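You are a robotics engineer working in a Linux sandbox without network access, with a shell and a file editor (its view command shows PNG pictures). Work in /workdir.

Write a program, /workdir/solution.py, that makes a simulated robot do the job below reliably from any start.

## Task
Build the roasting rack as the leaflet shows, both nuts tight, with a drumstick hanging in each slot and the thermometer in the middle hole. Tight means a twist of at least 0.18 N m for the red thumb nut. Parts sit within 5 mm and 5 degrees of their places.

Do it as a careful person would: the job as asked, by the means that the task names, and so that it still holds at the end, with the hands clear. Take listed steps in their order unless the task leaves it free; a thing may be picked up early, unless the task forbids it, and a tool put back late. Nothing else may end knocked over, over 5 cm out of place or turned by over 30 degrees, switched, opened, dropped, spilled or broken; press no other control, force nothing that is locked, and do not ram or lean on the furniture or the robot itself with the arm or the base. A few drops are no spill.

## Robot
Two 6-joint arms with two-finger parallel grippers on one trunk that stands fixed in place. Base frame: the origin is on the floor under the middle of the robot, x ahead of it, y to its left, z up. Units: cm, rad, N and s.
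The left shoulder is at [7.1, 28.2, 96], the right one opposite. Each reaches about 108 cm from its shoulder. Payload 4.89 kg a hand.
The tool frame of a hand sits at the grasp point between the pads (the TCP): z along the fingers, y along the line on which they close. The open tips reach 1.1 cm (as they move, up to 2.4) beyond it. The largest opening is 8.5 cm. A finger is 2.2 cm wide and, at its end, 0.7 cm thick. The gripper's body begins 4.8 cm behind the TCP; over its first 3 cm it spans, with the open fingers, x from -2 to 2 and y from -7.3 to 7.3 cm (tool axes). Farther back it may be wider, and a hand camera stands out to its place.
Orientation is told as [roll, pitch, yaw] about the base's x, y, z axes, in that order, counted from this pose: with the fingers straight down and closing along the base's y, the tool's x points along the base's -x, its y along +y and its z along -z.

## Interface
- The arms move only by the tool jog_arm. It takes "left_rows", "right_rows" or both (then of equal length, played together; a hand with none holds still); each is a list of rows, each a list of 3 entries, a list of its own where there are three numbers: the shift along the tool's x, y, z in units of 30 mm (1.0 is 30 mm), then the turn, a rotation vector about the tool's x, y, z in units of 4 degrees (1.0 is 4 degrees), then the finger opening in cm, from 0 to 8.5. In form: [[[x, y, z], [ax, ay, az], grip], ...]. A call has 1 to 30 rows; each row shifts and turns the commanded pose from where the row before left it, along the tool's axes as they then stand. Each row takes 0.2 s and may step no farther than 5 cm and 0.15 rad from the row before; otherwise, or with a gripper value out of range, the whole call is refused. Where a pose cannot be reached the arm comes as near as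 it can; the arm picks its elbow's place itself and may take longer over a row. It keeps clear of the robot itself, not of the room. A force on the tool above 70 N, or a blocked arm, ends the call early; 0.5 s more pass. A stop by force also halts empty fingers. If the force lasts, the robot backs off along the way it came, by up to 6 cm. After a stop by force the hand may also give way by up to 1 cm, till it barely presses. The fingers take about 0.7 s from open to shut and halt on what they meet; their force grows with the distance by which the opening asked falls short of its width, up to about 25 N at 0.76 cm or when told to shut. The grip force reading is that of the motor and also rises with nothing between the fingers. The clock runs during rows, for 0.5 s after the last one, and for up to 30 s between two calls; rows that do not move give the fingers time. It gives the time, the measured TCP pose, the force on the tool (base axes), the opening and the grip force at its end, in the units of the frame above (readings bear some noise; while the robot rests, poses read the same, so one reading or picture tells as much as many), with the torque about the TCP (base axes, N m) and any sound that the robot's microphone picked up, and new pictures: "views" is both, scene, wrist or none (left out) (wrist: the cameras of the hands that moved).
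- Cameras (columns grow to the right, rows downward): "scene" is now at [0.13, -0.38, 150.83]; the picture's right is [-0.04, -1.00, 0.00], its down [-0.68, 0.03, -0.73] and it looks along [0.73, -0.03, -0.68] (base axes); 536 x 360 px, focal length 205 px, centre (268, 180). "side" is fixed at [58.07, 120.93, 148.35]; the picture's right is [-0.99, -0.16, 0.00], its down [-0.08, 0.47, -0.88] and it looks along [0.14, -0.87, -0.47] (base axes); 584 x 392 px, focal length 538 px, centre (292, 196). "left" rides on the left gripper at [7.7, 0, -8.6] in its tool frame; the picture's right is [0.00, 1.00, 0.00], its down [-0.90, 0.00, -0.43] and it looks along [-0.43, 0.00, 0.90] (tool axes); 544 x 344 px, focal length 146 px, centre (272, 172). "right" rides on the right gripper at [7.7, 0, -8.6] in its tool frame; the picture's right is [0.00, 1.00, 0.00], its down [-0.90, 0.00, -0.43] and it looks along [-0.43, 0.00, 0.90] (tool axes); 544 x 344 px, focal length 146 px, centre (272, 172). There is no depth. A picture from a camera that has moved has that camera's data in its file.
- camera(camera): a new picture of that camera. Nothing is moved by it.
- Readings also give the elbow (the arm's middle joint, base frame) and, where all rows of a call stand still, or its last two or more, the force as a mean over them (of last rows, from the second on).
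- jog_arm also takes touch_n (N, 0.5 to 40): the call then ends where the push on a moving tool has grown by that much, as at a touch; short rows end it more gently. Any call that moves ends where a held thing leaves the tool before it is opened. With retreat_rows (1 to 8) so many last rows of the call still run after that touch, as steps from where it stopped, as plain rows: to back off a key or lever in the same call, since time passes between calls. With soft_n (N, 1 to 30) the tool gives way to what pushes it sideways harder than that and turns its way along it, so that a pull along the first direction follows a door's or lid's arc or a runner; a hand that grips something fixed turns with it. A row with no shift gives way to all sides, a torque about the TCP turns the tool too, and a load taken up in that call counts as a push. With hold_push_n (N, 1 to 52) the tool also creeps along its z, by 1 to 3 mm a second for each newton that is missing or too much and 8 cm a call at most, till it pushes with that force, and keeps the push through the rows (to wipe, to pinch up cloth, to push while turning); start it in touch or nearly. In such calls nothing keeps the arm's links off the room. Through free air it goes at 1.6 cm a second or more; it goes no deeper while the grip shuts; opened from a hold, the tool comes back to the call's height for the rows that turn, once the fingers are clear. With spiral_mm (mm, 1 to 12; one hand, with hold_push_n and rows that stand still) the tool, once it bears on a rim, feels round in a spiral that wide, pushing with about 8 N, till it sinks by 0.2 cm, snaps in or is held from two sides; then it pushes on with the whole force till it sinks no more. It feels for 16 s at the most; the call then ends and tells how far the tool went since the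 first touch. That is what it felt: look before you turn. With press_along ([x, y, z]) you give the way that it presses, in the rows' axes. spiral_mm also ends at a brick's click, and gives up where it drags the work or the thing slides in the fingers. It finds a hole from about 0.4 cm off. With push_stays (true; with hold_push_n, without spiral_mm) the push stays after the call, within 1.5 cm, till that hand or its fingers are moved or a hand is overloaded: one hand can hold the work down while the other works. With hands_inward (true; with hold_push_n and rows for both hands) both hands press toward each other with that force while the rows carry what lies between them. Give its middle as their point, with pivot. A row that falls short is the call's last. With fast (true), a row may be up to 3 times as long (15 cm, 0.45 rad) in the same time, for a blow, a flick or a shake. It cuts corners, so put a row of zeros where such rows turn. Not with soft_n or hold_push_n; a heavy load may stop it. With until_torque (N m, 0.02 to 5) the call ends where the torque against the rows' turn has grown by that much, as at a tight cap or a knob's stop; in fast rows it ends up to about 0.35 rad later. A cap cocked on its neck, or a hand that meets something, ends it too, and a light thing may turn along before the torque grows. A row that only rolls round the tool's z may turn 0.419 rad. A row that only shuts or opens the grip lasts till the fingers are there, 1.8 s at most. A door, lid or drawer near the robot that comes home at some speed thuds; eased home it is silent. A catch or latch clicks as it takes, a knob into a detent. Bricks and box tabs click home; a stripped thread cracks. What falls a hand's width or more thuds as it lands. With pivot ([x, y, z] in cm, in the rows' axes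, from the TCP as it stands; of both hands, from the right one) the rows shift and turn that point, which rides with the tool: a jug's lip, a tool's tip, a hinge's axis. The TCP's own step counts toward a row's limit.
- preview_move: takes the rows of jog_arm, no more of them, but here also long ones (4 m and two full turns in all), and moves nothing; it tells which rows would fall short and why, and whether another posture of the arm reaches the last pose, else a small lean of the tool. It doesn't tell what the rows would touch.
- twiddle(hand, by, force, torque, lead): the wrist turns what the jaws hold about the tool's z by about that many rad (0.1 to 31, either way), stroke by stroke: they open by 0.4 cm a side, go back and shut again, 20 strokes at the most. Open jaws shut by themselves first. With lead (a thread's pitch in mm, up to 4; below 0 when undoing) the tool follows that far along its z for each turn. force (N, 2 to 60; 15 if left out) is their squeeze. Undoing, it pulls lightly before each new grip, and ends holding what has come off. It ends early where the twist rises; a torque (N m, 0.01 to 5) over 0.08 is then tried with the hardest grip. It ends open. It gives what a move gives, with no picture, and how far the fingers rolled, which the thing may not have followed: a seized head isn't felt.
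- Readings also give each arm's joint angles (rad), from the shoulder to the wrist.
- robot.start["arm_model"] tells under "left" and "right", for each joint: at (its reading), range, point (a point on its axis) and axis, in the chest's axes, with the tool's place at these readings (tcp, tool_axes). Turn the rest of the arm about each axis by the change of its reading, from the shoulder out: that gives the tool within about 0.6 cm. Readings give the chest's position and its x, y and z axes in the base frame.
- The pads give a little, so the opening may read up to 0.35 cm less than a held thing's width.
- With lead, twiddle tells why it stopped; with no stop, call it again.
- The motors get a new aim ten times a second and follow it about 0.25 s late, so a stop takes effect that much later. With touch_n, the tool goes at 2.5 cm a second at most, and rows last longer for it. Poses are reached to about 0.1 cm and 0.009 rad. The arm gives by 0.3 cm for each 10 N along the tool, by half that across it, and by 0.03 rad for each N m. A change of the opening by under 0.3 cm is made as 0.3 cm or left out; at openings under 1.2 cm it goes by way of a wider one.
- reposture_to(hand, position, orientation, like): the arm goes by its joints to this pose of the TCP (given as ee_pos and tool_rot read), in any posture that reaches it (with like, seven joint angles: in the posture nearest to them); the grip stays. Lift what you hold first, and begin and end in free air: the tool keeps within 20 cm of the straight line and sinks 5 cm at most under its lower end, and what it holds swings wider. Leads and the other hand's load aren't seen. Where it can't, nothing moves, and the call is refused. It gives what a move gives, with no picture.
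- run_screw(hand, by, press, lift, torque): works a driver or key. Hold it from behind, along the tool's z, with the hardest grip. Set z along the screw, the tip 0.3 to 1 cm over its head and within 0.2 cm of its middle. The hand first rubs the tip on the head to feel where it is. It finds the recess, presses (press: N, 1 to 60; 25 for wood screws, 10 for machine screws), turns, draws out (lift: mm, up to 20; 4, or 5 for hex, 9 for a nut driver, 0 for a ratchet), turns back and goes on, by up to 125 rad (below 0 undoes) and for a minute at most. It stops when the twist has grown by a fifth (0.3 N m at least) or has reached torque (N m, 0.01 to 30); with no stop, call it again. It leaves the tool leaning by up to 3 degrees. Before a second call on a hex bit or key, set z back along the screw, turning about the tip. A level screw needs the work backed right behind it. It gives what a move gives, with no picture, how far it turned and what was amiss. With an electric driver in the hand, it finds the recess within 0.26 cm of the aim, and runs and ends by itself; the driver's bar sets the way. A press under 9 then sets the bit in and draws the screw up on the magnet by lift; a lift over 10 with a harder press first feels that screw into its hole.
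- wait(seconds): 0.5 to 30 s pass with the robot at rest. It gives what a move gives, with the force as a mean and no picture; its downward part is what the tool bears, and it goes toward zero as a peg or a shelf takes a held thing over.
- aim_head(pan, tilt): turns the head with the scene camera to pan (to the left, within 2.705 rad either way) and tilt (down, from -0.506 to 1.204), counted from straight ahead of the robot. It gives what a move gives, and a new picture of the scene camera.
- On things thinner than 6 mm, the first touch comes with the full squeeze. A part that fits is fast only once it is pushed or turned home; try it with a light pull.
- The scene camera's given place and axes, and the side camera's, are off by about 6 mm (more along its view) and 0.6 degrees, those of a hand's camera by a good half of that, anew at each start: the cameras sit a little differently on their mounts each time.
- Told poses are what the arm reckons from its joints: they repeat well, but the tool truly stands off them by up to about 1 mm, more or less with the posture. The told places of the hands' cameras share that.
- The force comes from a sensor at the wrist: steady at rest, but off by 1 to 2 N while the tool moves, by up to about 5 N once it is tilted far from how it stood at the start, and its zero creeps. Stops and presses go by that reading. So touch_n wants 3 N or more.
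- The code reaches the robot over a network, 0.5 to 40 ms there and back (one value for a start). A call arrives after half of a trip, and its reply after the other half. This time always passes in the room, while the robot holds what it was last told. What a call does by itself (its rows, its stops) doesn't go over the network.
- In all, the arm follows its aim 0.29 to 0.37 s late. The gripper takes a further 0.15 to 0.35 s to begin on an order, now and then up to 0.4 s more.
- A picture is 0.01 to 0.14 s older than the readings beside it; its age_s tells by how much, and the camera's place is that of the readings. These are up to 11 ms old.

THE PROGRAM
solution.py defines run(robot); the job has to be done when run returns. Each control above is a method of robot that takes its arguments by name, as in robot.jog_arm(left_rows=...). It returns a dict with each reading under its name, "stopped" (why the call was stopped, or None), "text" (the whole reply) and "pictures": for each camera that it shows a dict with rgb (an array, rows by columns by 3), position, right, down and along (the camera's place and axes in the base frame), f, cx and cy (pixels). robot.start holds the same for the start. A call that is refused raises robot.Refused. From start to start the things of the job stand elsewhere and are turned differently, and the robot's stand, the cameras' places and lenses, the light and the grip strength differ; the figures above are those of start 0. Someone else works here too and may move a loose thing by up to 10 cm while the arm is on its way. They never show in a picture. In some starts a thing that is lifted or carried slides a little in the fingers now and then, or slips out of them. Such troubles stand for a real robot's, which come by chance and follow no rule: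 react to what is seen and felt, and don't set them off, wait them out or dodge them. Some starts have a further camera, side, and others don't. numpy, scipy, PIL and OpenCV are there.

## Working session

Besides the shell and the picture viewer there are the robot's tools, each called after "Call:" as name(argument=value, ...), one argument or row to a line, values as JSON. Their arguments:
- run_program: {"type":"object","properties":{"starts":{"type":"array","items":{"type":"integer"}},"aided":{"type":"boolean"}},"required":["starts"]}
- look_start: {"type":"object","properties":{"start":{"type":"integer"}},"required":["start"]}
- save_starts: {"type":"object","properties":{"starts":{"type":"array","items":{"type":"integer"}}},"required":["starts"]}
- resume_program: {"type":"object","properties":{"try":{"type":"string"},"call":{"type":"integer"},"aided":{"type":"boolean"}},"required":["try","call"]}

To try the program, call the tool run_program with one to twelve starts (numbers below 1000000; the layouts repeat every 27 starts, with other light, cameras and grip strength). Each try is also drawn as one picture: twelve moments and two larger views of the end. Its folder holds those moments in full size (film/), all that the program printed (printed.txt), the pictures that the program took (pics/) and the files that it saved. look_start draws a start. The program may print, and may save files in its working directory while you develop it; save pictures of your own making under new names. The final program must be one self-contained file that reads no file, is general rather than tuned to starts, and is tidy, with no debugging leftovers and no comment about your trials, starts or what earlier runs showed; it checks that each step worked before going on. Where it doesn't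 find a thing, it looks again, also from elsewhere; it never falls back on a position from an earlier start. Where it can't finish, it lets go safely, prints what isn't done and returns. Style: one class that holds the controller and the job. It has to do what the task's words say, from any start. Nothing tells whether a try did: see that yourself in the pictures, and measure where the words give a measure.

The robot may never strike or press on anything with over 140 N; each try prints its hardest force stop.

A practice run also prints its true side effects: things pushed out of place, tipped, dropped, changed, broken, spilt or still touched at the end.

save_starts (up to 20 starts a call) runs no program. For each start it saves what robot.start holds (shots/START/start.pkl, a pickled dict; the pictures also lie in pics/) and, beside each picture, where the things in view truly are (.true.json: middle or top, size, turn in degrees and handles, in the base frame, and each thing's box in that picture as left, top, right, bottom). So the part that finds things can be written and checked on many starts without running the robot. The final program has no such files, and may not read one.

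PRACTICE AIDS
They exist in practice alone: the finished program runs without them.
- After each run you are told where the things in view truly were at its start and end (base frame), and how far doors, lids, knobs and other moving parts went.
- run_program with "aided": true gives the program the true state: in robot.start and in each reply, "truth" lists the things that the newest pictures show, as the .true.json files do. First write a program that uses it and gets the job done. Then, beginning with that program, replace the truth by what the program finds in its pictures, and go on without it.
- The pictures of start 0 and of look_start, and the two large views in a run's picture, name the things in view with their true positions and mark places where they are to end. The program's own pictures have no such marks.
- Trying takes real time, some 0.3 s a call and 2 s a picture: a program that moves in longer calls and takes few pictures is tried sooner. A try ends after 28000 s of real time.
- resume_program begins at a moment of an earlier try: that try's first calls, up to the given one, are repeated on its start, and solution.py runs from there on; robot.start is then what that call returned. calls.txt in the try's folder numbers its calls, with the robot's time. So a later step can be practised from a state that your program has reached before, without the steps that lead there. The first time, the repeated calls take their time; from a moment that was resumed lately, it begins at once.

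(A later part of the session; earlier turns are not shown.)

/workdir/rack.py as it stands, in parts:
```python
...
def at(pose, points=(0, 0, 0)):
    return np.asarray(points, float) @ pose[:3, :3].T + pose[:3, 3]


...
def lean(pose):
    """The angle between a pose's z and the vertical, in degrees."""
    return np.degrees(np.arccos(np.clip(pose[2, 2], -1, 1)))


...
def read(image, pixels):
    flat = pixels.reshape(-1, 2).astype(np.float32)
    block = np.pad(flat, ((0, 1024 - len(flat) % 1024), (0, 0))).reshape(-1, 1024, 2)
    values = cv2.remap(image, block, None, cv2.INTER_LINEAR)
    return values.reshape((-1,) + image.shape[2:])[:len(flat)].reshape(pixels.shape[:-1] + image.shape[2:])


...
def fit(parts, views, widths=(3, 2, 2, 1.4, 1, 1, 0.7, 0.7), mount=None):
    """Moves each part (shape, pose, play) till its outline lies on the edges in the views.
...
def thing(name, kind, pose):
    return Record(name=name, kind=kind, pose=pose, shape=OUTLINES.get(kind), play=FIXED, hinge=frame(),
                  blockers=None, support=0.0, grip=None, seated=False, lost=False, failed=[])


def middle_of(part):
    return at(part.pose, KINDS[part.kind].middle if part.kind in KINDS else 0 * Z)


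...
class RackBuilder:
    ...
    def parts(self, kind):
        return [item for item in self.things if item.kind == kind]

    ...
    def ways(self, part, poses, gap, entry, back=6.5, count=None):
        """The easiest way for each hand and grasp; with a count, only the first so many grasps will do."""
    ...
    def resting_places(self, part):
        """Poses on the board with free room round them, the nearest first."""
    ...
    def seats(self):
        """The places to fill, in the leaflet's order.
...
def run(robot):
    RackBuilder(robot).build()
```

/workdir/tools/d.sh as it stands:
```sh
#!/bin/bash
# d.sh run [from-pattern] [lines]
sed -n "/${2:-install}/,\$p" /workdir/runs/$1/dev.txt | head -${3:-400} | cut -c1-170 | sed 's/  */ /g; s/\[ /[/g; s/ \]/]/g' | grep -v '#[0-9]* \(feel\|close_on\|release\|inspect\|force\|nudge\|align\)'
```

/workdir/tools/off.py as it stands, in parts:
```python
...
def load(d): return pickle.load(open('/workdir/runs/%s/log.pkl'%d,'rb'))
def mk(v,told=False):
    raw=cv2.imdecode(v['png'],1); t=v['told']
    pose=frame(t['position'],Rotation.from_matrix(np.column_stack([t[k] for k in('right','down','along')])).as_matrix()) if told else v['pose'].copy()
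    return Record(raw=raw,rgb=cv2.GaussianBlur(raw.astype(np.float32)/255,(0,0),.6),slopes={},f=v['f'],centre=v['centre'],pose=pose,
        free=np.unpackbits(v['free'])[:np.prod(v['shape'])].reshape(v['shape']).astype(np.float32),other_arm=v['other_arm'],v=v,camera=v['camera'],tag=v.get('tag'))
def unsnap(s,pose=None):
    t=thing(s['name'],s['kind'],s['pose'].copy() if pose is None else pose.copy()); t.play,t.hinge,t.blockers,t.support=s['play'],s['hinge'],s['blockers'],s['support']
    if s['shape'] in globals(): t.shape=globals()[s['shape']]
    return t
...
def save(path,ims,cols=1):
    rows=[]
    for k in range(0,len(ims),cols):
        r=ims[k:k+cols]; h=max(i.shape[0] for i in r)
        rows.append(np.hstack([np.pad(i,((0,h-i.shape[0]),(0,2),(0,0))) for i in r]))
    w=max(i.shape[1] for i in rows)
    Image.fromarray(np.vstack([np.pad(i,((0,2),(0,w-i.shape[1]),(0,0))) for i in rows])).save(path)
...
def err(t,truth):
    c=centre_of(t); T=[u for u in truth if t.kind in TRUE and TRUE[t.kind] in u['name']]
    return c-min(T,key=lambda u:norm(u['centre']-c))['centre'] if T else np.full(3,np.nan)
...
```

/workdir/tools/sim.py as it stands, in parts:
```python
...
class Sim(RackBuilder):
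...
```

Call:
run_program(
  starts=[5,106,8,22,112,113,114,115,117,128],
  aided=true,
)

```text
start 5: the program ran to its end; ended at 126 s after 77 calls; force stops 0; side effects: leg post1 is still touched; picture: runs/029_start5/film.png
truly, at the start (base frame, cm): rack post middle [75.5, 34.5, 84.6], turned -90.0 degrees; rack post middle [75.5, 27.5, 84.6], turned -90.0 degrees; slotted rail middle [102.1, -4.0, 77.0], turned -90.0 degrees; spiced drumstick middle [92.0, 36.0, 77.9], turned -90.0 degrees; spiced drumstick middle [92.0, 29.4, 77.9], turned -90.0 degrees; spiced drumstick middle [92.0, 22.8, 77.9], turned -90.0 degrees; spiced drumstick middle [92.0, -30.8, 77.9], turned -90.0 degrees; spiced drumstick middle [92.0, -37.4, 77.9], turned -90.0 degrees; spiced drumstick middle [92.0, -44.0, 77.9], turned -90.0 degrees; oven thermometer middle [75.5, -42.5, 80.1], turned -90.0 degrees; red thumb nut middle [104.3, -33.1, 76.2], turned -124.0 degrees; red thumb nut middle [71.4, -25.1, 76.2], turned -86.0 degrees
truly, at the end (base frame, cm): rack post middle [78.1, 23.3, 84.6], turned -89.0 degrees; rack post middle [89.5, -22.7, 86.6], turned -90.0 degrees; slotted rail middle [105.5, -14.6, 77.0], turned -89.0 degrees; spiced drumstick middle [94.6, 25.2, 77.9], turned -89.0 degrees; spiced drumstick middle [94.8, 18.6, 77.9], turned -89.0 degrees; spiced drumstick middle [94.9, 12.0, 77.9], turned -89.0 degrees; spiced drumstick middle [96.0, -41.6, 77.9], turned -89.0 degrees; spiced drumstick middle [96.2, -48.2, 77.9], turned -89.0 degrees; spiced drumstick middle [96.3, -54.8, 77.9], turned -89.0 degrees; oven thermometer middle [79.8, -53.6, 80.1], turned -89.0 degrees; red thumb nut middle [108.4, -43.6, 76.2],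 turned -123.0 degrees; red thumb nut middle [75.3, -36.3, 76.2], turned -84.0 degrees; drip pan middle [93.0, -14.8, 77.2], turned -89.0 degrees; white prep board middle [91.5, -14.9, 78.4], turned -89.0 degrees; ribbed meat tray middle [96.2, -48.2, 76.3], turned -89.0 degrees; ribbed meat tray middle [94.7, 18.6, 76.3], turned -89.0 degrees
Trouble with the post in the right socket: the post 1 or its place does not show.
Trouble with the post in the right socket: the post 1 or its place does not show.
^^^^^^^
  File "solution.py", line 1532, in g
    if DEV.bad>7: raise Exception('dev: too many troubles')
                  ^^^^^^^^^^^^^^^^^^^^^^^^^^^^^^^^^^^^^^^^^
Exception: dev: too many troubles

real 194 s, robot 126 s, views 23

start 106: the program ran to its end; ended at 1181 s after 594 calls; force stops 0; side effects: none; picture: runs/029_start106/film.png
truly, at the start (base frame, cm): rack post middle [75.5, 34.5, 84.6], turned -90.0 degrees; rack post middle [75.5, 27.5, 84.6], turned -90.0 degrees; slotted rail middle [102.1, -4.0, 77.0], turned -90.0 degrees; spiced drumstick middle [92.0, 36.0, 77.9], turned -90.0 degrees; spiced drumstick middle [92.0, 29.4, 77.9], turned -90.0 degrees; spiced drumstick middle [92.0, 22.8, 77.9], turned -90.0 degrees; spiced drumstick middle [92.0, -30.8, 77.9], turned -90.0 degrees; spiced drumstick middle [92.0, -37.4, 77.9], turned -90.0 degrees; spiced drumstick middle [92.0, -44.0, 77.9], turned -90.0 degrees; oven thermometer middle [75.5, -42.5, 80.1], turned -90.0 degrees; red thumb nut middle [72.3, 0.3, 76.2], turned -29.0 degrees; red thumb nut middle [80.1, -31.7, 76.2], turned -43.0 degrees; ribbed meat tray middle [92.0, -37.4, 76.3], turned -90.0 degrees; white prep board middle [88.0, -4.0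, 78.4], turned -90.0 degrees; drip pan middle [89.5, -4.0, 77.2], turned -90.0 degrees; ribbed meat tray middle [92.0, 29.4, 76.3], turned -90.0 degrees
truly, at the end (base frame, cm): rack post middle [89.1, 14.5, 84.6], turned -90.0 degrees; rack post middle [89.2, -22.5, 84.6], turned -91.0 degrees; slotted rail middle [88.9, -4.0, 92.5], turned -89.0 degrees; spiced drumstick middle [87.8, 4.4, 87.8], turned -98.0 degrees; spiced drumstick middle [87.9, -1.2, 87.8], turned -74.0 degrees; spiced drumstick middle [87.6, 10.2, 87.8], turned -78.0 degrees; spiced drumstick middle [88.0, -18.1, 87.8], turned -80.0 degrees; spiced drumstick middle [87.9, -6.8, 87.8], turned -76.0 degrees; spiced drumstick middle [88.0, -12.5, 87.8], turned -59.0 degrees; oven thermometer middle [90.6, -4.0, 90.0], turned -90.0 degrees; red thumb nut middle [89.0, 14.4, 93.5], turned -14.0 degrees; red thumb nut middle [89.1, -22.5, 93.5], turned -63.0 degrees
The rack is built.
real 1799 s, robot 1181 s, views 113

start 8: the program ran to its end; ended at 1173 s after 585 calls; force stops 0; side effects: none; picture: runs/029_start8/film.png
truly, at the start (base frame, cm): rack post middle [75.5, 34.5, 84.6], turned -90.0 degrees; rack post middle [75.5, 27.5, 84.6], turned -90.0 degrees; slotted rail middle [102.0, -4.0, 77.0], turned -90.0 degrees; spiced drumstick middle [92.0, 36.0, 77.9], turned -90.0 degrees; spiced drumstick middle [92.0, 29.4, 77.9], turned -90.0 degrees; spiced drumstick middle [92.0, 22.8, 77.9], turned -90.0 degrees; spiced drumstick middle [92.0, -30.8, 77.9], turned -90.0 degrees; spiced drumstick middle [92.0, -37.4, 77.9], turned -90.0 degrees; spiced drumstick middle [92.0, -44.0, 77.9], turned -90.0 degrees; oven thermometer middle [75.5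, -42.5, 80.1], turned -90.0 degrees; red thumb nut middle [77.4, -10.8, 76.2], turned -85.0 degrees; red thumb nut middle [72.8, -14.0, 76.2], turned -82.0 degrees
truly, at the end (base frame, cm): rack post middle [89.1, 14.6, 84.6], turned -90.0 degrees; rack post middle [89.3, -22.7, 84.6], turned -91.0 degrees; slotted rail middle [88.9, -4.1, 92.5], turned -90.0 degrees; spiced drumstick middle [87.8, 4.6, 87.8], turned -88.0 degrees; spiced drumstick middle [87.8, -1.1, 87.8], turned -81.0 degrees; spiced drumstick middle [87.6, 10.0, 87.8], turned -72.0 degrees; spiced drumstick middle [88.0, -18.2, 87.8], turned -79.0 degrees; spiced drumstick middle [88.0, -6.9, 87.8], turned -76.0 degrees; spiced drumstick middle [88.0, -12.5, 87.8], turned -58.0 degrees; oven thermometer middle [90.5, -4.1, 90.0], turned -90.0 degrees; red thumb nut middle [89.2, -22.7, 93.5], turned -101.0 degrees; red thumb nut middle [89.1, 14.6, 93.5], turned -102.0 degrees
Trouble with the right nut: the nut 2 slipped out of the fingers.
The rack is built.
real 1754 s, robot 1173 s, views 119

start 22: the program ran to its end; ended at 1627 s after 777 calls; force stops 0; side effects: none; picture: runs/029_start22/film.png
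truly, at the start (base frame, cm): rack post middle [70.5, 49.5, 84.6], turned -90.0 degrees; rack post middle [70.5, 42.5, 84.6], turned -90.0 degrees; slotted rail middle [97.0, 11.0, 77.0], turned -90.0 degrees; spiced drumstick middle [87.0, 51.0, 77.9], turned -90.0 degrees; spiced drumstick middle [87.0, 44.4, 77.9], turned -90.0 degrees; spiced drumstick middle [87.0, 37.8, 77.9], turned -90.0 degrees; spiced drumstick middle [87.0, -15.8, 77.9], turned -90.0 degrees; spiced drumstick middle [87.0, -22.4, 77.9], turned -90.0 degrees; spiced drumstick middle [87.0, -29.0, 77.9], turned -90.0 degrees; oven thermometer middle [70.5, -27.5, 80.1], turned -90.0 degrees; red thumb nut middle [63.2, 0.7, 75.2], turned 92.0 degrees; red thumb nut middle [73.1, -7.3, 76.2], turned 137.0 degrees; ribbed meat tray middle [87.0, -22.4, 76.3], turned -90.0 degrees
truly, at the end (base frame, cm): rack post middle [84.2, 29.7, 84.6], turned -91.0 degrees; rack post middle [84.2, -7.6, 84.6], turned -91.0 degrees; slotted rail middle [84.0, 11.1, 92.5], turned -90.0 degrees; spiced drumstick middle [83.1, 19.6, 87.8], turned -95.0 degrees; spiced drumstick middle [83.1, 14.0, 87.8], turned -93.0 degrees; spiced drumstick middle [83.1, 25.2, 87.8], turned -82.0 degrees; spiced drumstick middle [82.9, -3.0, 87.8], turned -72.0 degrees; spiced drumstick middle [82.9, 8.4, 87.8], turned -75.0 degrees; spiced drumstick middle [83.0, 2.6, 87.8], turned -51.0 degrees; oven thermometer middle [85.7, 11.0, 89.9], turned -91.0 degrees; red thumb nut middle [84.1, -7.6, 93.5], turned -88.0 degrees; red thumb nut middle [84.1, 29.7, 93.5], turned -129.0 degrees
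Trouble with the left nut: the nut 2 did not catch its thread.
Trouble with the left nut: the nut 2 did not catch its thread.
The rack is built.
real 2481 s, robot 1627 s, views 146

start 112: the program did not end by itself; ended at 575 s after 315 calls; force stops 0; side effects: none; picture: runs/029_start112/film.png
truly, at the start (base frame, cm): rack post middle [70.5, 49.5, 84.6], turned -90.0 degrees; rack post middle [70.5, 42.5, 84.6], turned -90.0 degrees; slotted rail middle [97.0, 11.0, 77.0], turned -90.0 degrees; spiced drumstick middle [87.0, 51.0, 77.9], turned -90.0 degrees; spiced drumstick middle [87.0, 44.4, 77.9], turned -90.0 degrees; spiced drumstick middle [87.0, 37.8, 77.9], turned -90.0 degrees; spiced drumstick middle [87.0, -15.8, 77.9], turned -90.0 degrees; spiced drumstick middle [87.0, -22.4, 77.9], turned -90.0 degrees; spiced drumstick middle [87.0, -29.0, 77.9], turned -90.0 degrees; oven thermometer middle [70.5, -27.5, 80.1], turned -90.0 degrees; red thumb nut middle [65.7, 15.4, 76.2], turned 42.0 degrees; red thumb nut middle [67.6, 9.8, 76.2], turned -158.0 degrees; ribbed meat tray middle [87.0, -22.4, 76.3], turned -90.0 degrees
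truly, at the end (base frame, cm): rack post middle [84.2, 29.6, 84.6], turned -91.0 degrees; rack post middle [83.9, -7.6, 84.6], turned -92.0 degrees; slotted rail middle [83.9, 11.0, 92.5], turned -91.0 degrees; spiced drumstick middle [87.0, 51.0, 77.9], turned -90.0 degrees; spiced drumstick middle [87.0, 44.4, 77.9], turned -90.0 degrees; spiced drumstick middle [87.0, 37.8, 77.9], turned -90.0 degrees; spiced drumstick middle [87.0, -15.8, 77.9], turned -90.0 degrees; spiced drumstick middle [87.0, -22.4, 77.9], turned -90.0 degrees; spiced drumstick middle [87.0, -29.0, 77.9], turned -90.0 degrees; oven thermometer middle [70.5, -27.5, 80.1], turned -90.0 degrees; red thumb nut middle [65.7, 15.4, 76.2], turned 42.0 degrees; red thumb nut middle [83.9, -7.6, 93.8], turned 62.0 degrees; ribbed meat tray middle [87.0, -22.4, 76.3], turned -90.0 degrees; drip pan middle [84.4, 11.0, 77.2], turned -90.0 degrees; white prep board middle [83.0, 11.0, 78.4], turned -90.0 degrees
Trouble with the right nut: the nut 2 did not catch its thread.
Trouble with the right nut: the nut 2 or its place does not show.

start 113: the program ran to its end; ended at 1349 s after 661 calls; force stops 0; side effects: none; picture: runs/029_start113/film.png
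truly, at the start (base frame, cm): rack post middle [75.5, 34.5, 84.6], turned -90.0 degrees; rack post middle [75.5, 27.5, 84.6], turned -90.0 degrees; slotted rail middle [102.0, -4.0, 77.0], turned -90.0 degrees; spiced drumstick middle [92.0, 36.0, 77.9], turned -90.0 degrees; spiced drumstick middle [92.0, 29.4, 77.9], turned -90.0 degrees; spiced drumstick middle [92.0, 22.8, 77.9], turned -90.0 degrees; spiced drumstick middle [92.0, -30.8, 77.9], turned -90.0 degrees; spiced drumstick middle [92.0, -37.4, 77.9], turned -90.0 degrees; spiced drumstick middle [92.0, -44.0, 77.9], turned -90.0 degrees; oven thermometer middle [75.5, -42.5, 80.1], turned -90.0 degrees; red thumb nut middle [104.3, -33.1, 76.2], turned -124.0 degrees; red thumb nut middle [71.4, -25.1, 76.2], turned -86.0 degrees
truly, at the end (base frame, cm): rack post middle [89.1, 14.6, 84.6], turned -92.0 degrees; rack post middle [89.3, -22.6, 84.6], turned -91.0 degrees; slotted rail middle [89.1, -3.9, 92.5], turned -90.0 degrees; spiced drumstick middle [88.0, 4.5, 87.8], turned -92.0 degrees; spiced drumstick middle [88.1, -1.0, 87.8], turned -74.0 degrees; spiced drumstick middle [87.9, 10.3, 87.8], turned -70.0 degrees; spiced drumstick middle [88.1, -18.0, 87.8], turned -67.0 degrees; spiced drumstick middle [88.1, -6.6, 87.8], turned -75.0 degrees; spiced drumstick middle [88.0, -12.5, 87.8], turned -55.0 degrees; oven thermometer middle [90.7, -3.8, 89.9], turned -90.0 degrees; red thumb nut middle [89.0, 14.6, 93.5], turned 142.0 degrees; red thumb nut middle [89.2, -22.6, 93.5], turned -101.0 degrees
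The rack is built.
real 2039 s, robot 1349 s, views 124

start 114: the program ran to its end; ended at 1141 s after 494 calls; force stops 0; side effects: none; picture: runs/029_start114/film.png
truly, at the start (base frame, cm): rack post middle [70.5, 49.5, 84.6], turned -90.0 degrees; rack post middle [70.5, 42.5, 84.6], turned -90.0 degrees; slotted rail middle [97.0, 11.0, 77.0], turned -90.0 degrees; spiced drumstick middle [87.0, 51.0, 77.9], turned -90.0 degrees; spiced drumstick middle [87.0, 44.4, 77.9], turned -90.0 degrees; spiced drumstick middle [87.0, 37.8, 77.9], turned -90.0 degrees; spiced drumstick middle [87.0, -15.8, 77.9], turned -90.0 degrees; spiced drumstick middle [87.0, -22.4, 77.9], turned -90.0 degrees; spiced drumstick middle [87.0, -29.0, 77.9], turned -90.0 degrees; oven thermometer middle [70.5, -27.5, 80.1], turned -90.0 degrees; red thumb nut middle [72.9, 2.6, 76.2], turned -148.0 degrees; red thumb nut middle [99.2, -12.8, 76.2], turned -171.0 degrees
truly, at the end (base frame, cm): rack post middle [84.2, 29.5, 84.6], turned -90.0 degrees; rack post middle [84.3, -7.6, 84.6], turned -91.0 degrees; slotted rail middle [84.0, 11.0, 92.5], turned -90.0 degrees; spiced drumstick middle [87.0, 51.0, 77.9], turned -90.0 degrees; spiced drumstick middle [87.0, 44.4, 77.9], turned -90.0 degrees; spiced drumstick middle [87.0, 37.8, 77.9], turned -90.0 degrees; spiced drumstick middle [87.0, -15.8, 77.9], turned -90.0 degrees; spiced drumstick middle [87.0, -22.4, 77.9], turned -90.0 degrees; spiced drumstick middle [87.0, -29.0, 77.9], turned -90.0 degrees; oven thermometer middle [70.5, -27.5, 80.1], turned -90.0 degrees; red thumb nut middle [84.3, -7.6, 93.5], turned -171.0 degrees; red thumb nut middle [95.4, 26.8, 76.2], turned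 -23.0 degrees
Trouble with the left nut: the nut 2 slipped out of the fingers.
Trouble with the left nut: the nut 2 did not catch its thread.
Trouble with the left nut: the left arm has no clear way.
Trouble with the left nut: the left arm has no clear way.
Trouble with the left nut: the left arm has no clear way.
Trouble with the left nut: the left arm has no clear way.
Trouble with the left nut: the left arm has no clear way.
Stopped, as the left nut failed again and again. Not done: the left nut, the drumstick in slot 3, the drumstick in slot 2, the drumstick in slot 1, the drumstick in slot 4, the drumstick in slot 5, the drumstick in slot 6, the thermometer.
real 1624 s, robot 1141 s, views 112

start 115: the program did not end by itself; ended at 947 s after 413 calls; force stops 0; side effects: leg is still touched; picture: runs/029_start115/film.png
truly, at the start (base frame, cm): rack post middle [70.5, 34.5, 84.6], turned -90.0 degrees; rack post middle [70.5, 27.5, 84.6], turned -90.0 degrees; slotted rail middle [97.0, -4.0, 77.0], turned -90.0 degrees; spiced drumstick middle [87.0, 36.0, 77.9], turned -90.0 degrees; spiced drumstick middle [87.0, 29.4, 77.9], turned -90.0 degrees; spiced drumstick middle [87.0, 22.8, 77.9], turned -90.0 degrees; spiced drumstick middle [87.0, -30.8, 77.9], turned -90.0 degrees; spiced drumstick middle [87.0, -37.4, 77.9], turned -90.0 degrees; spiced drumstick middle [87.0, -44.0, 77.9], turned -90.0 degrees; oven thermometer middle [70.5, -42.5, 80.1], turned -90.0 degrees; red thumb nut middle [72.5, -9.8, 76.2], turned -172.0 degrees; red thumb nut middle [65.3, -18.3, 76.2], turned 44.0 degrees; ribbed meat tray middle [87.0, 29.4, 76.3], turned -90.0 degrees; white prep board middle [83.0, -4.0, 78.4], turned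 -90.0 degrees; drip pan middle [84.5, -4.0, 77.2], turned -90.0 degrees
truly, at the end (base frame, cm): rack post middle [84.0, 14.6, 84.6], turned -91.0 degrees; rack post middle [84.2, -22.6, 84.6], turned -90.0 degrees; slotted rail middle [83.9, -4.0, 92.5], turned -89.0 degrees; spiced drumstick middle [87.0, 36.0, 77.9], turned -90.0 degrees; spiced drumstick middle [78.1, -1.3, 88.7], turned -87.0 degrees; spiced drumstick middle [87.0, 22.8, 77.9], turned -90.0 degrees; spiced drumstick middle [83.1, -18.3, 87.8], turned -80.0 degrees; spiced drumstick middle [83.0, -6.8, 87.8], turned -76.0 degrees; spiced drumstick middle [83.1, -12.5, 87.8], turned -51.0 degrees; oven thermometer middle [70.5, -42.5, 80.1], turned -90.0 degrees; red thumb nut middle [83.9, 14.6, 93.5], turned 165.0 degrees; red thumb nut middle [84.1, -22.6, 93.5], turned 22.0 degrees; white prep board middle [83.0, -4.0, 78.4], turned -90.0 degrees; drip pan middle [84.4, -4.0, 77.2], turned -90.0 degrees; ribbed meat tray middle [87.0, -37.2, 76.3], turned -90.0 degrees; ribbed meat tray middle [87.0, 29.4, 76.3], turned -90.0 degrees

start 117: the program ran to its end; ended at 626 s after 265 calls; force stops 0; side effects: none; picture: runs/029_start117/film.png
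truly, at the start (base frame, cm): rack post middle [70.5, 44.5, 84.6], turned -90.0 degrees; rack post middle [70.5, 37.5, 84.6], turned -90.0 degrees; slotted rail middle [97.0, 6.0, 77.0], turned -90.0 degrees; spiced drumstick middle [87.0, 46.0, 77.9], turned -90.0 degrees; spiced drumstick middle [87.0, 39.4, 77.9], turned -90.0 degrees; spiced drumstick middle [87.0, 32.8, 77.9], turned -90.0 degrees; spiced drumstick middle [87.0, -20.8, 77.9], turned -90.0 degrees; spiced drumstick middle [87.0, -27.4, 77.9], turned -90.0 degrees; spiced drumstick middle [87.0, -34.0, 77.9], turned -90.0 degrees; oven thermometer middle [70.5, -32.5, 80.1], turned -90.0 degrees; red thumb nut middle [69.0, -5.5, 76.2], turned -76.0 degrees; red thumb nut middle [100.6, -22.6, 76.2], turned 48.0 degrees; ribbed meat tray middle [87.0, -27.4, 76.3], turned -90.0 degrees; white prep board middle [83.0, 6.0, 78.4], turned -90.0 degrees; drip pan middle [84.5, 6.0, 77.2], turned -90.0 degrees
truly, at the end (base frame, cm): rack post middle [84.2, 24.6, 84.6], turned -90.0 degrees; rack post middle [84.2, -12.6, 84.6], turned -91.0 degrees; slotted rail middle [84.2, 6.2, 92.5], turned -90.0 degrees; spiced drumstick middle [87.0, 46.0, 77.9], turned -90.0 degrees; spiced drumstick middle [87.0, 39.4, 77.9], turned -90.0 degrees; spiced drumstick middle [87.0, 32.8, 77.9], turned -90.0 degrees; spiced drumstick middle [87.0, -20.8, 77.9], turned -90.0 degrees; spiced drumstick middle [87.0, -27.4, 77.9], turned -90.0 degrees; spiced drumstick middle [87.0, -34.0, 77.9], turned -90.0 degrees; oven thermometer middle [70.5, -32.5, 80.1], turned -90.0 degrees; red thumb nut middle [84.2, -12.6, 93.5], turned -95.0 degrees; red thumb nut middle [100.6, -22.6, 76.2], turned 48.0 degrees
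Trouble with the left nut: no nut can be taken to its place.
Trouble with the left nut: no nut can be taken to its place.
Trouble with the left nut: no nut can be taken to its place.
Trouble with the left nut: no nut can be taken to its place.
Trouble with the left nut: no nut can be taken to its place.
Trouble with the left nut: no nut can be taken to its place.
Trouble with the left nut: no nut can be taken to its place.
Stopped, as the left nut failed again and again. Not done: the left nut, the drumstick in slot 3, the drumstick in slot 2, the drumstick in slot 1, the drumstick in slot 4, the drumstick in slot 5, the drumstick in slot 6, the thermometer.
real 1076 s, robot 626 s, views 67

start 128: the program ran to its end; ended at 707 s after 305 calls; force stops 0; side effects: none; picture: runs/029_start128/film.png
truly, at the start (base frame, cm): rack post middle [70.5, 34.5, 84.6], turned -90.0 degrees; rack post middle [70.5, 27.5, 84.6], turned -90.0 degrees; slotted rail middle [97.0, -4.0, 77.0], turned -90.0 degrees; spiced drumstick middle [87.0, 36.0, 77.9], turned -90.0 degrees; spiced drumstick middle [87.0, 29.4, 77.9], turned -90.0 degrees; spiced drumstick middle [87.0, 22.8, 77.9], turned -90.0 degrees; spiced drumstick middle [87.0, -30.8, 77.9], turned -90.0 degrees; spiced drumstick middle [87.0, -37.4, 77.9], turned -90.0 degrees; spiced drumstick middle [87.0, -44.0, 77.9], turned -90.0 degrees; oven thermometer middle [70.5, -42.5, 80.1], turned -90.0 degrees; red thumb nut middle [65.0, -24.6, 76.2], turned -40.0 degrees; red thumb nut middle [100.9, -28.7, 76.2], turned 55.0 degrees; ribbed meat tray middle [87.0, 29.4, 76.3], turned -90.0 degrees; white prep board middle [83.0, -4.0, 78.4], turned -90.0 degrees; drip pan middle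 [84.5, -4.0, 77.2], turned -90.0 degrees
truly, at the end (base frame, cm): rack post middle [84.2, -22.6, 84.6], turned -92.0 degrees; rack post middle [84.2, 14.6, 84.6], turned -90.0 degrees; slotted rail middle [84.2, -3.9, 92.5], turned -90.0 degrees; spiced drumstick middle [87.0, 36.0, 77.9], turned -90.0 degrees; spiced drumstick middle [87.0, 29.4, 77.9], turned -90.0 degrees; spiced drumstick middle [87.0, 22.8, 77.9], turned -90.0 degrees; spiced drumstick middle [87.0, -30.8, 77.9], turned -90.0 degrees; spiced drumstick middle [87.0, -37.4, 77.9], turned -90.0 degrees; spiced drumstick middle [87.0, -44.0, 77.9], turned -90.0 degrees; oven thermometer middle [70.5, -42.5, 80.1], turned -90.0 degrees; red thumb nut middle [84.2, -22.6, 93.5], turned 160.0 degrees; red thumb nut middle [100.9, -28.7, 76.2], turned 55.0 degrees
Trouble with the right nut: the nut 1 did not catch its thread.
Trouble with the left nut: no nut can be taken to its place.
Trouble with the left nut: no nut can be taken to its place.
Trouble with the left nut: no nut can be taken to its place.
Trouble with the left nut: no nut can be taken to its place.
Trouble with the left nut: no nut can be taken to its place.
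Trouble with the left nut: no nut can be taken to its place.
Trouble with the left nut: no nut can be taken to its place.
Stopped, as the left nut failed again and again. Not done: the left nut, the drumstick in slot 3, the drumstick in slot 2, the drumstick in slot 1, the drumstick in slot 4, the drumstick in slot 5, the drumstick in slot 6, the thermometer.
real 1209 s, robot 707 s, views 71
```

```bash
cd /workdir; ls runs/029_start112 runs/029_start115; tail -3 runs/029_start112/calls.txt runs/029_start115/calls.txt; cat runs/029_start115/printed.txt | tail -5; free -m; dmesg 2>/dev/null | tail -3; tools/d.sh 029_start5 install 40 | cut -c1-150
```

```text
runs/029_start112:
calls.txt
film
film.png
pics
printed.txt
solution.py

runs/029_start115:
calls.txt
film
film.png
pics
printed.txt
solution.py
               total        used        free      shared  buff/cache   available
Mem:            3984         272        3768          13         135        3712
Swap:              0           0           0
 69.8 #46 install the post in the right socket
 88.4 #47 take right post 1
 95.8 M8 post 1 sup 0.57 at [75.42 27.57 84.64] lean 0.4/0 E[-0.08 0.07 0.04] mv 0.05
 97.7 M9 post 1 sup 0.62 at [75.4 27.53 84.65] lean 0.5/0 E[-0.1 0.03 0.05] mv 0.04
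 100.3 -> False short [-0.06 -0.06 -0.05] p [75.45, 27.59, 86.1] F [0.2, 0.6, 0.5] T [0.02, 0.03, -0.05] gap 3.8/0.1
 102.8 -> p [75.45, 27.6, 86.1] F [0.1, 1.3, 0.2] T [0.03, -0.02, -0.11] gap 1.35/43.7
 119.4 M10 post 1 sup 0.47 at [89.31 -22.6 88.81] lean 3.0/4 E[0.11 -0. 2.91] mv 0.71
 119.4 M10 right socket sup 0.17 at [89.7 -4.07 77.23] lean 0.0/0 E[-3.3 10.73 0.03] mv 0.22
 122.4 M11 post 1 sup 0.45 at [89.48 -22.62 88.43] lean 0.5/1 E[-0.02 0.08 2.73] mv 0.12
 122.4 M11 right socket sup 0.07 at [89.7 -4.07 77.23] lean 0.0/0 E[-3.3 10.73 0.03] mv 0.00
 122.4 !!! the post 1 or its place does not show
 126.5 M12 post 1 sup 0.45 at [89.48 -22.71 89.45] lean 0.2/1 E[-0.02 -0.01 2.85] mv 0.12
 126.5 M12 right socket sup 0.09 at [89.7 -4.07 77.23] lean 0.0/0 E[-3.3 10.73 0.03] mv 0.00
 126.5 !!! the post 1 or its place does not show
 126.5 #77 put_down right
 126.5 !!! the post 1 cannot be brought to its place as it is held
 126.5 #77 put_down right
 126.5 !!! the post 1 cannot be brought to its place as it is held
 126.5 #77 put_down right
 126.5 !!! the post 1 cannot be brought to its place as it is held
 126.5 #77 put_down right
 126.5 !!! the post 1 cannot be brought to its place as it is held
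 126.5 #77 put_down right
 126.5 !!! the post 1 cannot be brought to its place as it is held
 126.5 #77 put_down right
 126.5 !!! the post 1 cannot be brought to its place as it is held
Traceback (most recent call last):
 File "solution.py", line 1528, in g
 try: r=f(self,*a,**k)
 ~^^^^^^^^^^^^^
 File "solution.py", line 1221, in put_down
 goal = self.tool_for(hand, [rest], 3 * Z)
 File "solution.py", line 1216, in tool_for
 raise RuntimeError(f"the {part.name} cannot be brought to its place as it is held")
RuntimeError: the post 1 cannot be brought to its place as it is held
tail: option used in invalid context -- 3
```

```bash
cd /workdir && cat > tools/state.py <<'EOF'
"restore(run[, seat]) -> a Sim with the logged things"
import sys; ARGS=sys.argv[1:]; sys.argv=sys.argv[:1]
exec(open('/workdir/tools/sim.py').read().split("if __name__")[0])
def restore(d,name):
    L=load(d); S=[v for k,v in L['snaps'].items() if name in k][0]; s=Sim(0,1)
    for t in S['things']:
        x=thing(t['name'],t['kind'],np.array(t['pose'])); x.seated=t['seated']; s.things.append(x)
    s.pan,s.board=s.parts('pan')[0],s.parts('board')[0]
    return s,[x for x in s.seats() if name in x.name][0],L
EOF
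cat > /tmp/c.py <<'EOF'
exec(open('/workdir/tools/state.py').read())
for d in ('029_start117','029_start128'):
    s,seat,L=restore(d,'left nut'); p=[p for p in s.parts('nut') if not p.seated][0]
    print(d,middle_of(p),lean(p.pose),'board',at(s.board.pose),'trays',[at(t.pose) for t in s.parts('tray')])
    print(['%s%d %.1f'%(w.hand[0],w.key[1],w.cost) for w in s.ways(p,[p.pose],4.4,3*Z)])
    print('put',['%s%d %.1f'%(w.hand[0],w.key[1],w.cost) for w in s.ways(p,seat.poses(),3.8,seat.entry,2.4,1)][:2], 'rests',len(s.resting_places(p)))
EOF
python /tmp/c.py; for r in 22 128; do tools/d.sh 029_start$r "install the .* nut" 200 | grep -v " S[0-9]* \|take\|put_down" | sed -n '/M[0-9]* nut.*9[45]\./,$p' | cut -c1-125 | head -$([ $r = 22 ] && echo 0 || echo 42); done
```

```text
029_start117 [100.68 -22.72  76.73] 89.96612197574434 board [83.06  5.96 75.46] trays [array([ 86.94, -27.36,  75.46]), array([86.93, 39.43, 75.46])]
['l0 inf', 'r0 inf', 'l1 inf', 'r1 inf', 'l2 inf', 'r2 inf', 'l3 inf', 'r3 inf', 'l4 inf', 'r4 inf', 'l5 inf', 'r5 inf', 'l6 inf', 'r6 inf']
put ['l0 0.4', 'r0 inf'] rests 260
029_start128 [100.85 -28.58  76.62] 90.02390598515296 board [82.97 -3.96 75.31] trays [array([86.79, 29.51, 75.31]), array([ 87.02, -37.39,  75.31])]
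['l0 inf', 'r0 inf', 'l1 inf', 'r1 inf', 'l2 inf', 'r2 inf', 'l3 inf', 'r3 inf', 'l4 inf', 'r4 inf', 'l5 inf', 'r5 inf', 'l6 inf', 'r6 inf']
put ['l0 0.4', 'r0 inf'] rests 270
 253.1 M26 nut 1 sup 0.45 at [84.45 -22.44 95.42] lean 0.5/0 E[0.15 -0.04 -0.28] mv 0.26
 253.1 M26 rail sup 0.47 at [84.16 -3.72 92.38] lean 0.8/0 E[-0.04 0.08 -0.12] mv 0.01
 256.7 M28 nut 1 sup 0.50 at [84.38 -22.37 94.76] lean 0.6/0 E[0.18 -0.07 -0.34] mv 0.07
 256.7 M28 rail sup 0.47 at [84.24 -3.74 92.38] lean 0.8/0 E[0.04 0.06 -0.12] mv 0.01
 262.2 #171 start_thread right
 265.8 -> [-0.1 -1.2 -0.4]
 268.5 -> True short [-0.02 0.04 -0.7] p [84.38, -22.39, 95.94] F [-0.1, -1.0, 0.7] T [0.17, -0.01, 0.01] gap 2.57/39.3
 278.2 -> [-0.2 -0.8 -0.6]
 284.1 #180 start_thread right
 287.6 -> [-0.9 -0.7 -0.3]
 290.1 -> True short [0.05 0.05 -0.69] p [84.2, -22.31, 95.93] F [-0.7, -0.9, 0.9] T [0.14, -0.09, 0.0] gap 2.57/38.2
 299.8 -> [-0.8 -0.5 -0.8]
 305.9 #189 start_thread right
 309.5 -> [-0.7 -0.9 -0.3]
 312.2 -> True short [-0.02 -0.02 -0.69] p [84.39, -22.47, 95.93] F [-0.4, -1.0, 0.1] T [0.15, -0.06, 0.01] gap 2.57/38.8
 321.9 -> [-0.5 -1.1 -0.8]
 330.5 M30 nut 1 sup 0.31 at [84.8 -22.31 95.72] lean 0.6/1 E[0. -0.11 -0.18] mv 0.24
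 330.5 M30 rail sup 0.50 at [84.2 -3.83 92.38] lean 1.0/0 E[-0. 0.07 -0.12] mv 0.00
 334.3 M32 nut 1 sup 0.31 at [84.37 -22.43 94.76] lean 0.5/1 E[0.07 -0.03 -0.24] mv 0.04
 334.3 M32 rail sup 0.51 at [84.18 -3.82 92.37] lean 0.9/0 E[-0.02 0.08 -0.13] mv 0.01
 339.9 #210 start_thread right
 343.5 -> [-0.5 -1. 0.]
 346.6 -> True short [-0.04 0.06 -0.63] p [84.38, -22.39, 95.8] F [-0.7, -1.0, 0.1] T [0.08, -0.12, -0.01] gap 2.52/39.0
 360.5 -> [-0.9 -1.2 -2.8]
 362.6 #220 tighten right
 489.2 #223 twiddle STOP the twist at the wrist rose to the torque asked for
 529.4 M34 nut 1 sup 0.61 at [84.24 -22.56 93.17] lean 2.1/0 E[0.04 0.04 -0.33] mv 0.18
 529.4 #228 install the left nut
 530.7 #229 find_rack
 619.8 search pan 3.7s 1
 619.8 #267 find_rack
 706.6 search pan 3.8s 1
 706.6 !!! the left nut failed again and again
```

```bash
cd /workdir && cat tools/mv.py | head -20; grep -h "M[0-9]* nut.* 9[45]\.[0-9]*\] " runs/02[89]*/dev.txt | sed 's/.*sup/sup/; s/at \[[^]]*\]//; s/  */ /g; s/\[ /[/; s/mv.*//' | awk 'NR%2==0' | paste - - - | head -16; grep -n "nut" runs/029_start128/dev.txt | sed -n 1,7p | cut -c1-120; python tools/mv.py 029_start128 330 26 28 32
```

```text
"mv.py run size M.. [full] [nodots] [only=k]: overlays of logged measurements into v/a.png"
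exec(open('/workdir/tools/off.py').read())
L=load(sys.argv[1]); ims=[]; o=[a for a in sys.argv[3:] if not a.isdigit()]; n=0
only=[int(a[5:]) for a in o if a.startswith('only=')]
for m in [a for a in sys.argv[3:] if a.isdigit()]:
    e=L['log'][int(m)]; P=[unsnap(s) for k,s in enumerate(e['after']) if not only or k in only]; n=max(n,len(e['views']))
    for i in e['views']: ims.append(overlay(mk(L['views'][i]),P,int(sys.argv[2]),(0,0,544,344) if 'full' in o else None,dots='nodots' not in o))
save('/workdir/v/a.png',ims,max(1,1150//int(sys.argv[2])))
sup 0.44 lean 2.9/3 E[-0.02 -0.12 -0.01] 	sup 0.40 lean 4.7/5 E[-0.11 0.01 -0.05] 	sup 0.34 lean 0.4/0 E[-0.03 0.04 -0.09] 
sup 0.44 lean 0.2/0 E[-0.06 -0.05 0.05] 	sup 0.48 lean 0.4/1 E[0.2 -0. -0.17] 	sup 0.45 lean 0.8/0 E[-0.13 0.02 -0.01] 
sup 0.37 lean 1.2/1 E[0.16 0.09 -0.14] 	sup 0.34 lean 0.1/0 E[0.07 -0.06 -0.09] 	sup 0.35 lean 1.4/2 E[-0.07 0.06 -0.11] 
sup 0.41 lean 0.1/0 E[-0.06 -0.03 0.08] 	sup 0.15 lean 0.5/179 E[0.02 0.05 -0.37] 	sup 0.43 lean 0.1/0 E[-0.13 -0.1 0.14] 
sup 0.50 lean 0.6/0 E[0.18 -0.07 -0.34] 	sup 0.31 lean 0.5/1 E[0.07 -0.03 -0.24] 	sup 0.43 lean 0.1/0 E[-0.06 0.04 -0.01] 
sup 0.17 lean 0.3/89 E[-0.02 0.3 -0.28] 	sup 0.56 lean 0.6/1 E[-0.08 -0.06 0.07] 	sup 0.38 lean 0.3/0 E[-0.21 0.13 0.05] 
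sup 0.49 lean 0.8/2 E[-0.03 0.05 -0.02] 		
28:  67.1   search nut 21.7s 2
29:  67.1   S7 nut 1 sup 0.44 at [ 65.01 -24.58  76.13] lean 0.0/0 E[ 0.01  0.02 -0.07]
30:  67.1   S7 nut 2 sup 0.34 at [100.85 -28.58  76.62] lean 90.0/0 E[-0.05  0.12  0.42]
85: 222.9 #145 install the right nut
86: 224.1   #146 take right nut 1
87: 232.3     M23 nut 1 sup 0.37 at [ 65.03 -24.61  76.12] lean 0.1/0 E[ 0.03 -0.01 -0.08] mv 0.04
88: 234.3     M24 nut 1 sup 0.39 at [ 64.98 -24.57  76.12] lean 0.1/0 E[-0.02  0.03 -0.08] mv 0.07
```

View /workdir/v/a.png

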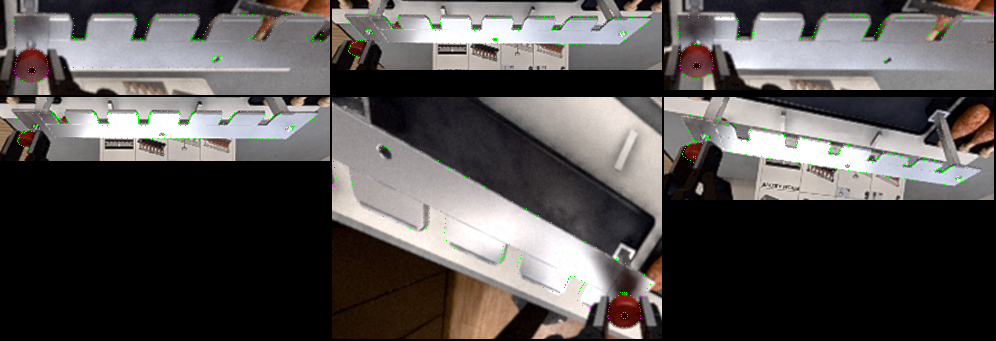

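```bash
cd /workdir && cat > /tmp/c.py <<'EOF'
exec(open('/workdir/tools/off.py').read())
plays={'now':(0.5,0.1,0.5,0.4,1.2,0.4),'z.2':(0.3,0.1,0.2,0.4,1.2,0.4),'.12':(0.12,0.1,0.12,0.4,1.2,0.4),'z.08':(0.2,0.1,0.08,0.4,1.2,0.4)}
R={k:[] for k in ['prior']+list(plays)}; tags=[]
for d in sorted(glob.glob('runs/02[6-9]_*/log.pkl')):
    d=d.split('/')[1]; L=load(d); last=0
    for m,e in enumerate(L['log']):
        if not e['after'] or e['after'][0]['kind']!='nut': continue
        z=e['before'][0][2,3]; first=last<80; last=z
        if not(first and z>93.5 and len(e['after'])==2): continue
        V=[mk(L['views'][i]) for i in e['views']]; truth=[u for v in V for u in v.v['truth']]
        if min(u['tilt'] for u in truth if 'nut' in u['name'] and u['centre'][2]>90)>20: continue
        R['prior'].append(np.r_[err(unsnap(e['after'][0],e['before'][0]),truth),0]); tags.append(d[1:3]+'_'+d[9:])
        for k,pl in plays.items():
            P=[unsnap(s,b) for s,b in zip(e['after'],e['before'])]; P[0].play=pl
            for _ in range(2): fit(P,V)
            R[k].append(np.r_[err(P[0],truth),P[0].support])
for k,r in R.items():
    r=np.array(r); h=norm(r[:,:2],axis=1); print(k,'mean',r.mean(0),'sd',r.std(0),'xy rms %.3f'%np.sqrt((h**2).mean()),'>0.18:',[(t,r[i,:3].round(2).tolist()) for i,t in enumerate(tags) if h[i]>.18])
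print(len(tags))
EOF
python /tmp/c.py
```

```text
prior mean [-0.04  0.01 -0.    0.  ] sd [0.08 0.06 0.08 0.  ] xy rms 0.112 >0.18: [('26_18', [-0.13, 0.17, -0.03]), ('29_22', [-0.22, -0.01, -0.3]), ('29_8', [-0.19, 0.07, 0.1])]
now mean [-0.02  0.01 -0.03  0.4 ] sd [0.1  0.06 0.11 0.08] xy rms 0.119 >0.18: [('26_18', [-0.15, 0.14, -0.05]), ('29_106', [0.16, 0.09, -0.14]), ('29_22', [-0.22, -0.07, -0.11]), ('29_8', [-0.23, 0.08, 0.07])]
z.2 mean [-0.02  0.01 -0.03  0.4 ] sd [0.1  0.06 0.11 0.08] xy rms 0.118 >0.18: [('26_18', [-0.15, 0.14, -0.05]), ('29_106', [0.16, 0.09, -0.14]), ('29_22', [-0.2, -0.08, -0.11]), ('29_8', [-0.23, 0.08, 0.08])]
.12 mean [-0.02  0.01 -0.03  0.4 ] sd [0.09 0.06 0.1  0.08] xy rms 0.116 >0.18: [('26_18', [-0.15, 0.14, -0.05]), ('29_22', [-0.18, -0.08, -0.13]), ('29_8', [-0.23, 0.08, 0.07])]
z.08 mean [-0.02  0.01 -0.03  0.4 ] sd [0.1  0.07 0.1  0.08] xy rms 0.118 >0.18: [('26_18', [-0.15, 0.14, -0.05]), ('29_114', [-0.2, 0.05, -0.07]), ('29_8', [-0.23, 0.08, 0.07])]
35
```

```bash
cd /workdir && for r in 114 22; do echo == $r; sed -n '/install the left nut/,/install the drumstick/p' runs/029_start$r/dev.txt | grep -E "nut [0-9]? ?sup|nut sup|!!!|take|find_|put_down|examine|STOP|start_thread" | sed 's/  */ /g; s/\[ /[/g; s/ \]/]/g; s/ mv.*//; s/; the commanded.*//' | cut -c1-100 | head -$([ $r = 22 ] && echo 24 || echo 44); done
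```

```text
== 114
 459.4 #189 take right nut 2
 493.7 M31 nut 2 sup 0.58 at [99. -12.76 76.31] lean 0.0/0 E[-0.2 0.04 0.11]
 495.7 M32 nut 2 sup 0.07 at [99. -12.76 76.31] lean 0.0/0 E[2.5 -8.26 0.11]
 495.7 #196 find_again nut 2
 527.6 S33 nut sup 0.44 at [96.52 -4.44 76.3] lean 3.5/0 E[0.02 0.06 0.1]
 527.6 #216 examine nut 2
 545.1 M34 nut 2 sup 0.41 at [96.49 -4.21 76.06] lean 2.2/0 E[-0.01 0.29 -0.14]
 545.1 #225 take right nut 2
 578.3 M35 nut 2 sup 0.59 at [96.52 -4.39 76.06] lean 0.0/0 E[0.02 0.11 -0.14]
 580.3 M36 nut 2 sup 0.56 at [96.52 -4.37 76.06] lean 0.0/0 E[0.02 0.13 -0.14]
 587.5 #236 put_down right
 608.9 #243 take left nut 2
 618.7 M37 nut 2 sup 0.39 at [73.01 -5.11 76.3] lean 0.0/0 E[0.01 -0.01 0.1]
 620.7 M38 nut 2 sup 0.37 at [72.99 -5.13 76.3] lean 0.0/0 E[-0.01 -0.03 0.1]
 628.8 #256 jog_arm STOP stopped in row 16 (left hand): the held thing left the tool
 632.6 !!! the nut 2 slipped out of the fingers
 632.6 #256 find_again nut 2
 661.5 S39 nut sup 0.40 at [73.79 18.83 76.38] lean 178.4/180 E[0.09 0.03 0.18]
 661.5 #275 examine nut 2
 678.2 M40 nut 2 sup 0.33 at [73.76 18.74 76.27] lean 173.9/180 E[0.06 -0.06 0.07]
 678.2 #284 take right nut 2
 718.3 M41 nut 2 sup 0.60 at [73.7 18.89 76.26] lean 173.8/180 E[-0. 0.09 0.06]
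 720.3 M42 nut 2 sup 0.54 at [73.69 18.87 76.26] lean 173.8/180 E[-0.01 0.07 0.06]
 727.5 #296 put_down right
 741.5 #302 take left nut 2
 776.3 M43 nut 2 sup 0.25 at [73.21 19.14 76.78] lean 90.0/90 E[0.11 0.04 0.18]
 778.3 M44 nut 2 sup 0.23 at [73.21 19.14 76.78] lean 90.0/90 E[0.11 0.04 0.18]
 778.3 #308 find_again nut 2
 812.0 S45 nut sup 0.29 at [73.14 19.56 76.57] lean 87.7/90 E[0.04 0.46 -0.03]
 812.0 #328 examine nut 2
 835.0 M46 nut 2 sup 0.33 at [73.12 19.62 76.66] lean 89.6/90 E[0.02 0.52 0.06]
 835.0 #339 take left nut 2
 870.4 M47 nut 2 sup 0.28 at [73.16 19.55 76.66] lean 89.5/90 E[0.06 0.45 0.06]
 873.3 M48 nut 2 sup 0.26 at [73.16 19.53 76.66] lean 89.5/90 E[0.06 0.43 0.06]
 881.4 #350 put_down left
 895.8 #356 take left nut 2
 899.6 M49 nut 2 sup 0.35 at [73.1 18.96 76.3] lean 0.0/180 E[-0.1 -0.04 0.1]
 901.6 M50 nut 2 sup 0.29 at [73.05 19. 76.3] lean 0.0/180 E[-0.15 -0. 0.1]
 922.8 M52 nut 2 sup 0.15 at [84.12 29.65 95.43] lean 0.5/179 E[0.02 0.05 -0.37]
 926.3 M54 nut 2 sup 0.14 at [83.95 29.64 95.02] lean 0.1/180 E[-0.05 -0.06 -0.38]
 933.7 #382 start_thread left
 957.2 #392 start_thread left
 979.5 #401 start_thread left
 997.6 #409 put_down left
== 22
 514.7 #206 take right nut 2
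 551.6 M33 nut 2 sup 0.33 at [73.07 -7.44 76.7] lean 90.0/0 E[-0.03 -0.14 0.5]
 553.6 M34 nut 2 sup 0.30 at [73.09 -7.48 76.7] lean 89.9/0 E[-0.01 -0.18 0.5]
 561.1 #218 put_down right
 574.5 #224 take left nut 2
 584.4 M35 nut 2 sup 0.33 at [70.71 -8.69 76.25] lean 0.0/90 E[-0.29 0.01 -0.35]
 586.4 M36 nut 2 sup 0.25 at [70.73 -8.66 76.24] lean 0.0/90 E[-0.27 0.04 -0.36]
 607.9 M38 nut 2 sup 0.15 at [83.81 29.53 96.08] lean 0.1/90 E[-0.19 -0.07 -0.12]
 611.5 M40 nut 2 sup 0.18 at [83.94 29.76 94.98] lean 0.3/90 E[-0.26 -0.04 -0.12]
 617.7 #250 start_thread left
 638.8 #259 start_thread left
 659.8 #268 start_thread left
 685.2 M42 nut 2 sup 0.17 at [83.98 29.9 95.72] lean 0.3/89 E[-0.02 0.3 -0.28]
 688.9 M44 nut 2 sup 0.19 at [84.12 29.52 95.] lean 0.3/89 E[0.02 0.32 -0.3]
 695.3 #289 start_thread left
 716.6 #299 start_thread left
 738.0 #309 start_thread left
 758.3 #318 put_down left
 770.2 #324 find_rack
 830.0 #362 take left nut 2
 838.3 M46 nut 2 sup 0.23 at [72.97 30.93 76.25] lean 0.0/90 E[0.07 0.43 -0.35]
 838.3 #365 find_again nut 2
 866.6 S47 nut sup 0.39 at [72.99 30.64 76.41] lean 52.2/90 E[0.09 0.14 -0.19]
 866.6 #384 examine nut 2
```

```bash
cd /workdir && python tools/mv.py 029_start114 140 40 42 43 44 46 48 50 && cp v/a.png v/b.png && python tools/mv.py 029_start114 140 40 42 43 44 46 48 50 nodots && python - <<'EOF'
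from PIL import Image
a,b=Image.open('/workdir/v/a.png'),Image.open('/workdir/v/b.png'); c=Image.new('RGB',(a.width,a.height*2)); c.paste(b,(0,0)); c.paste(a,(0,a.height)); c.save('/workdir/v/a.png'); print(c.size)
EOF
```

```text
(1133, 568)
```

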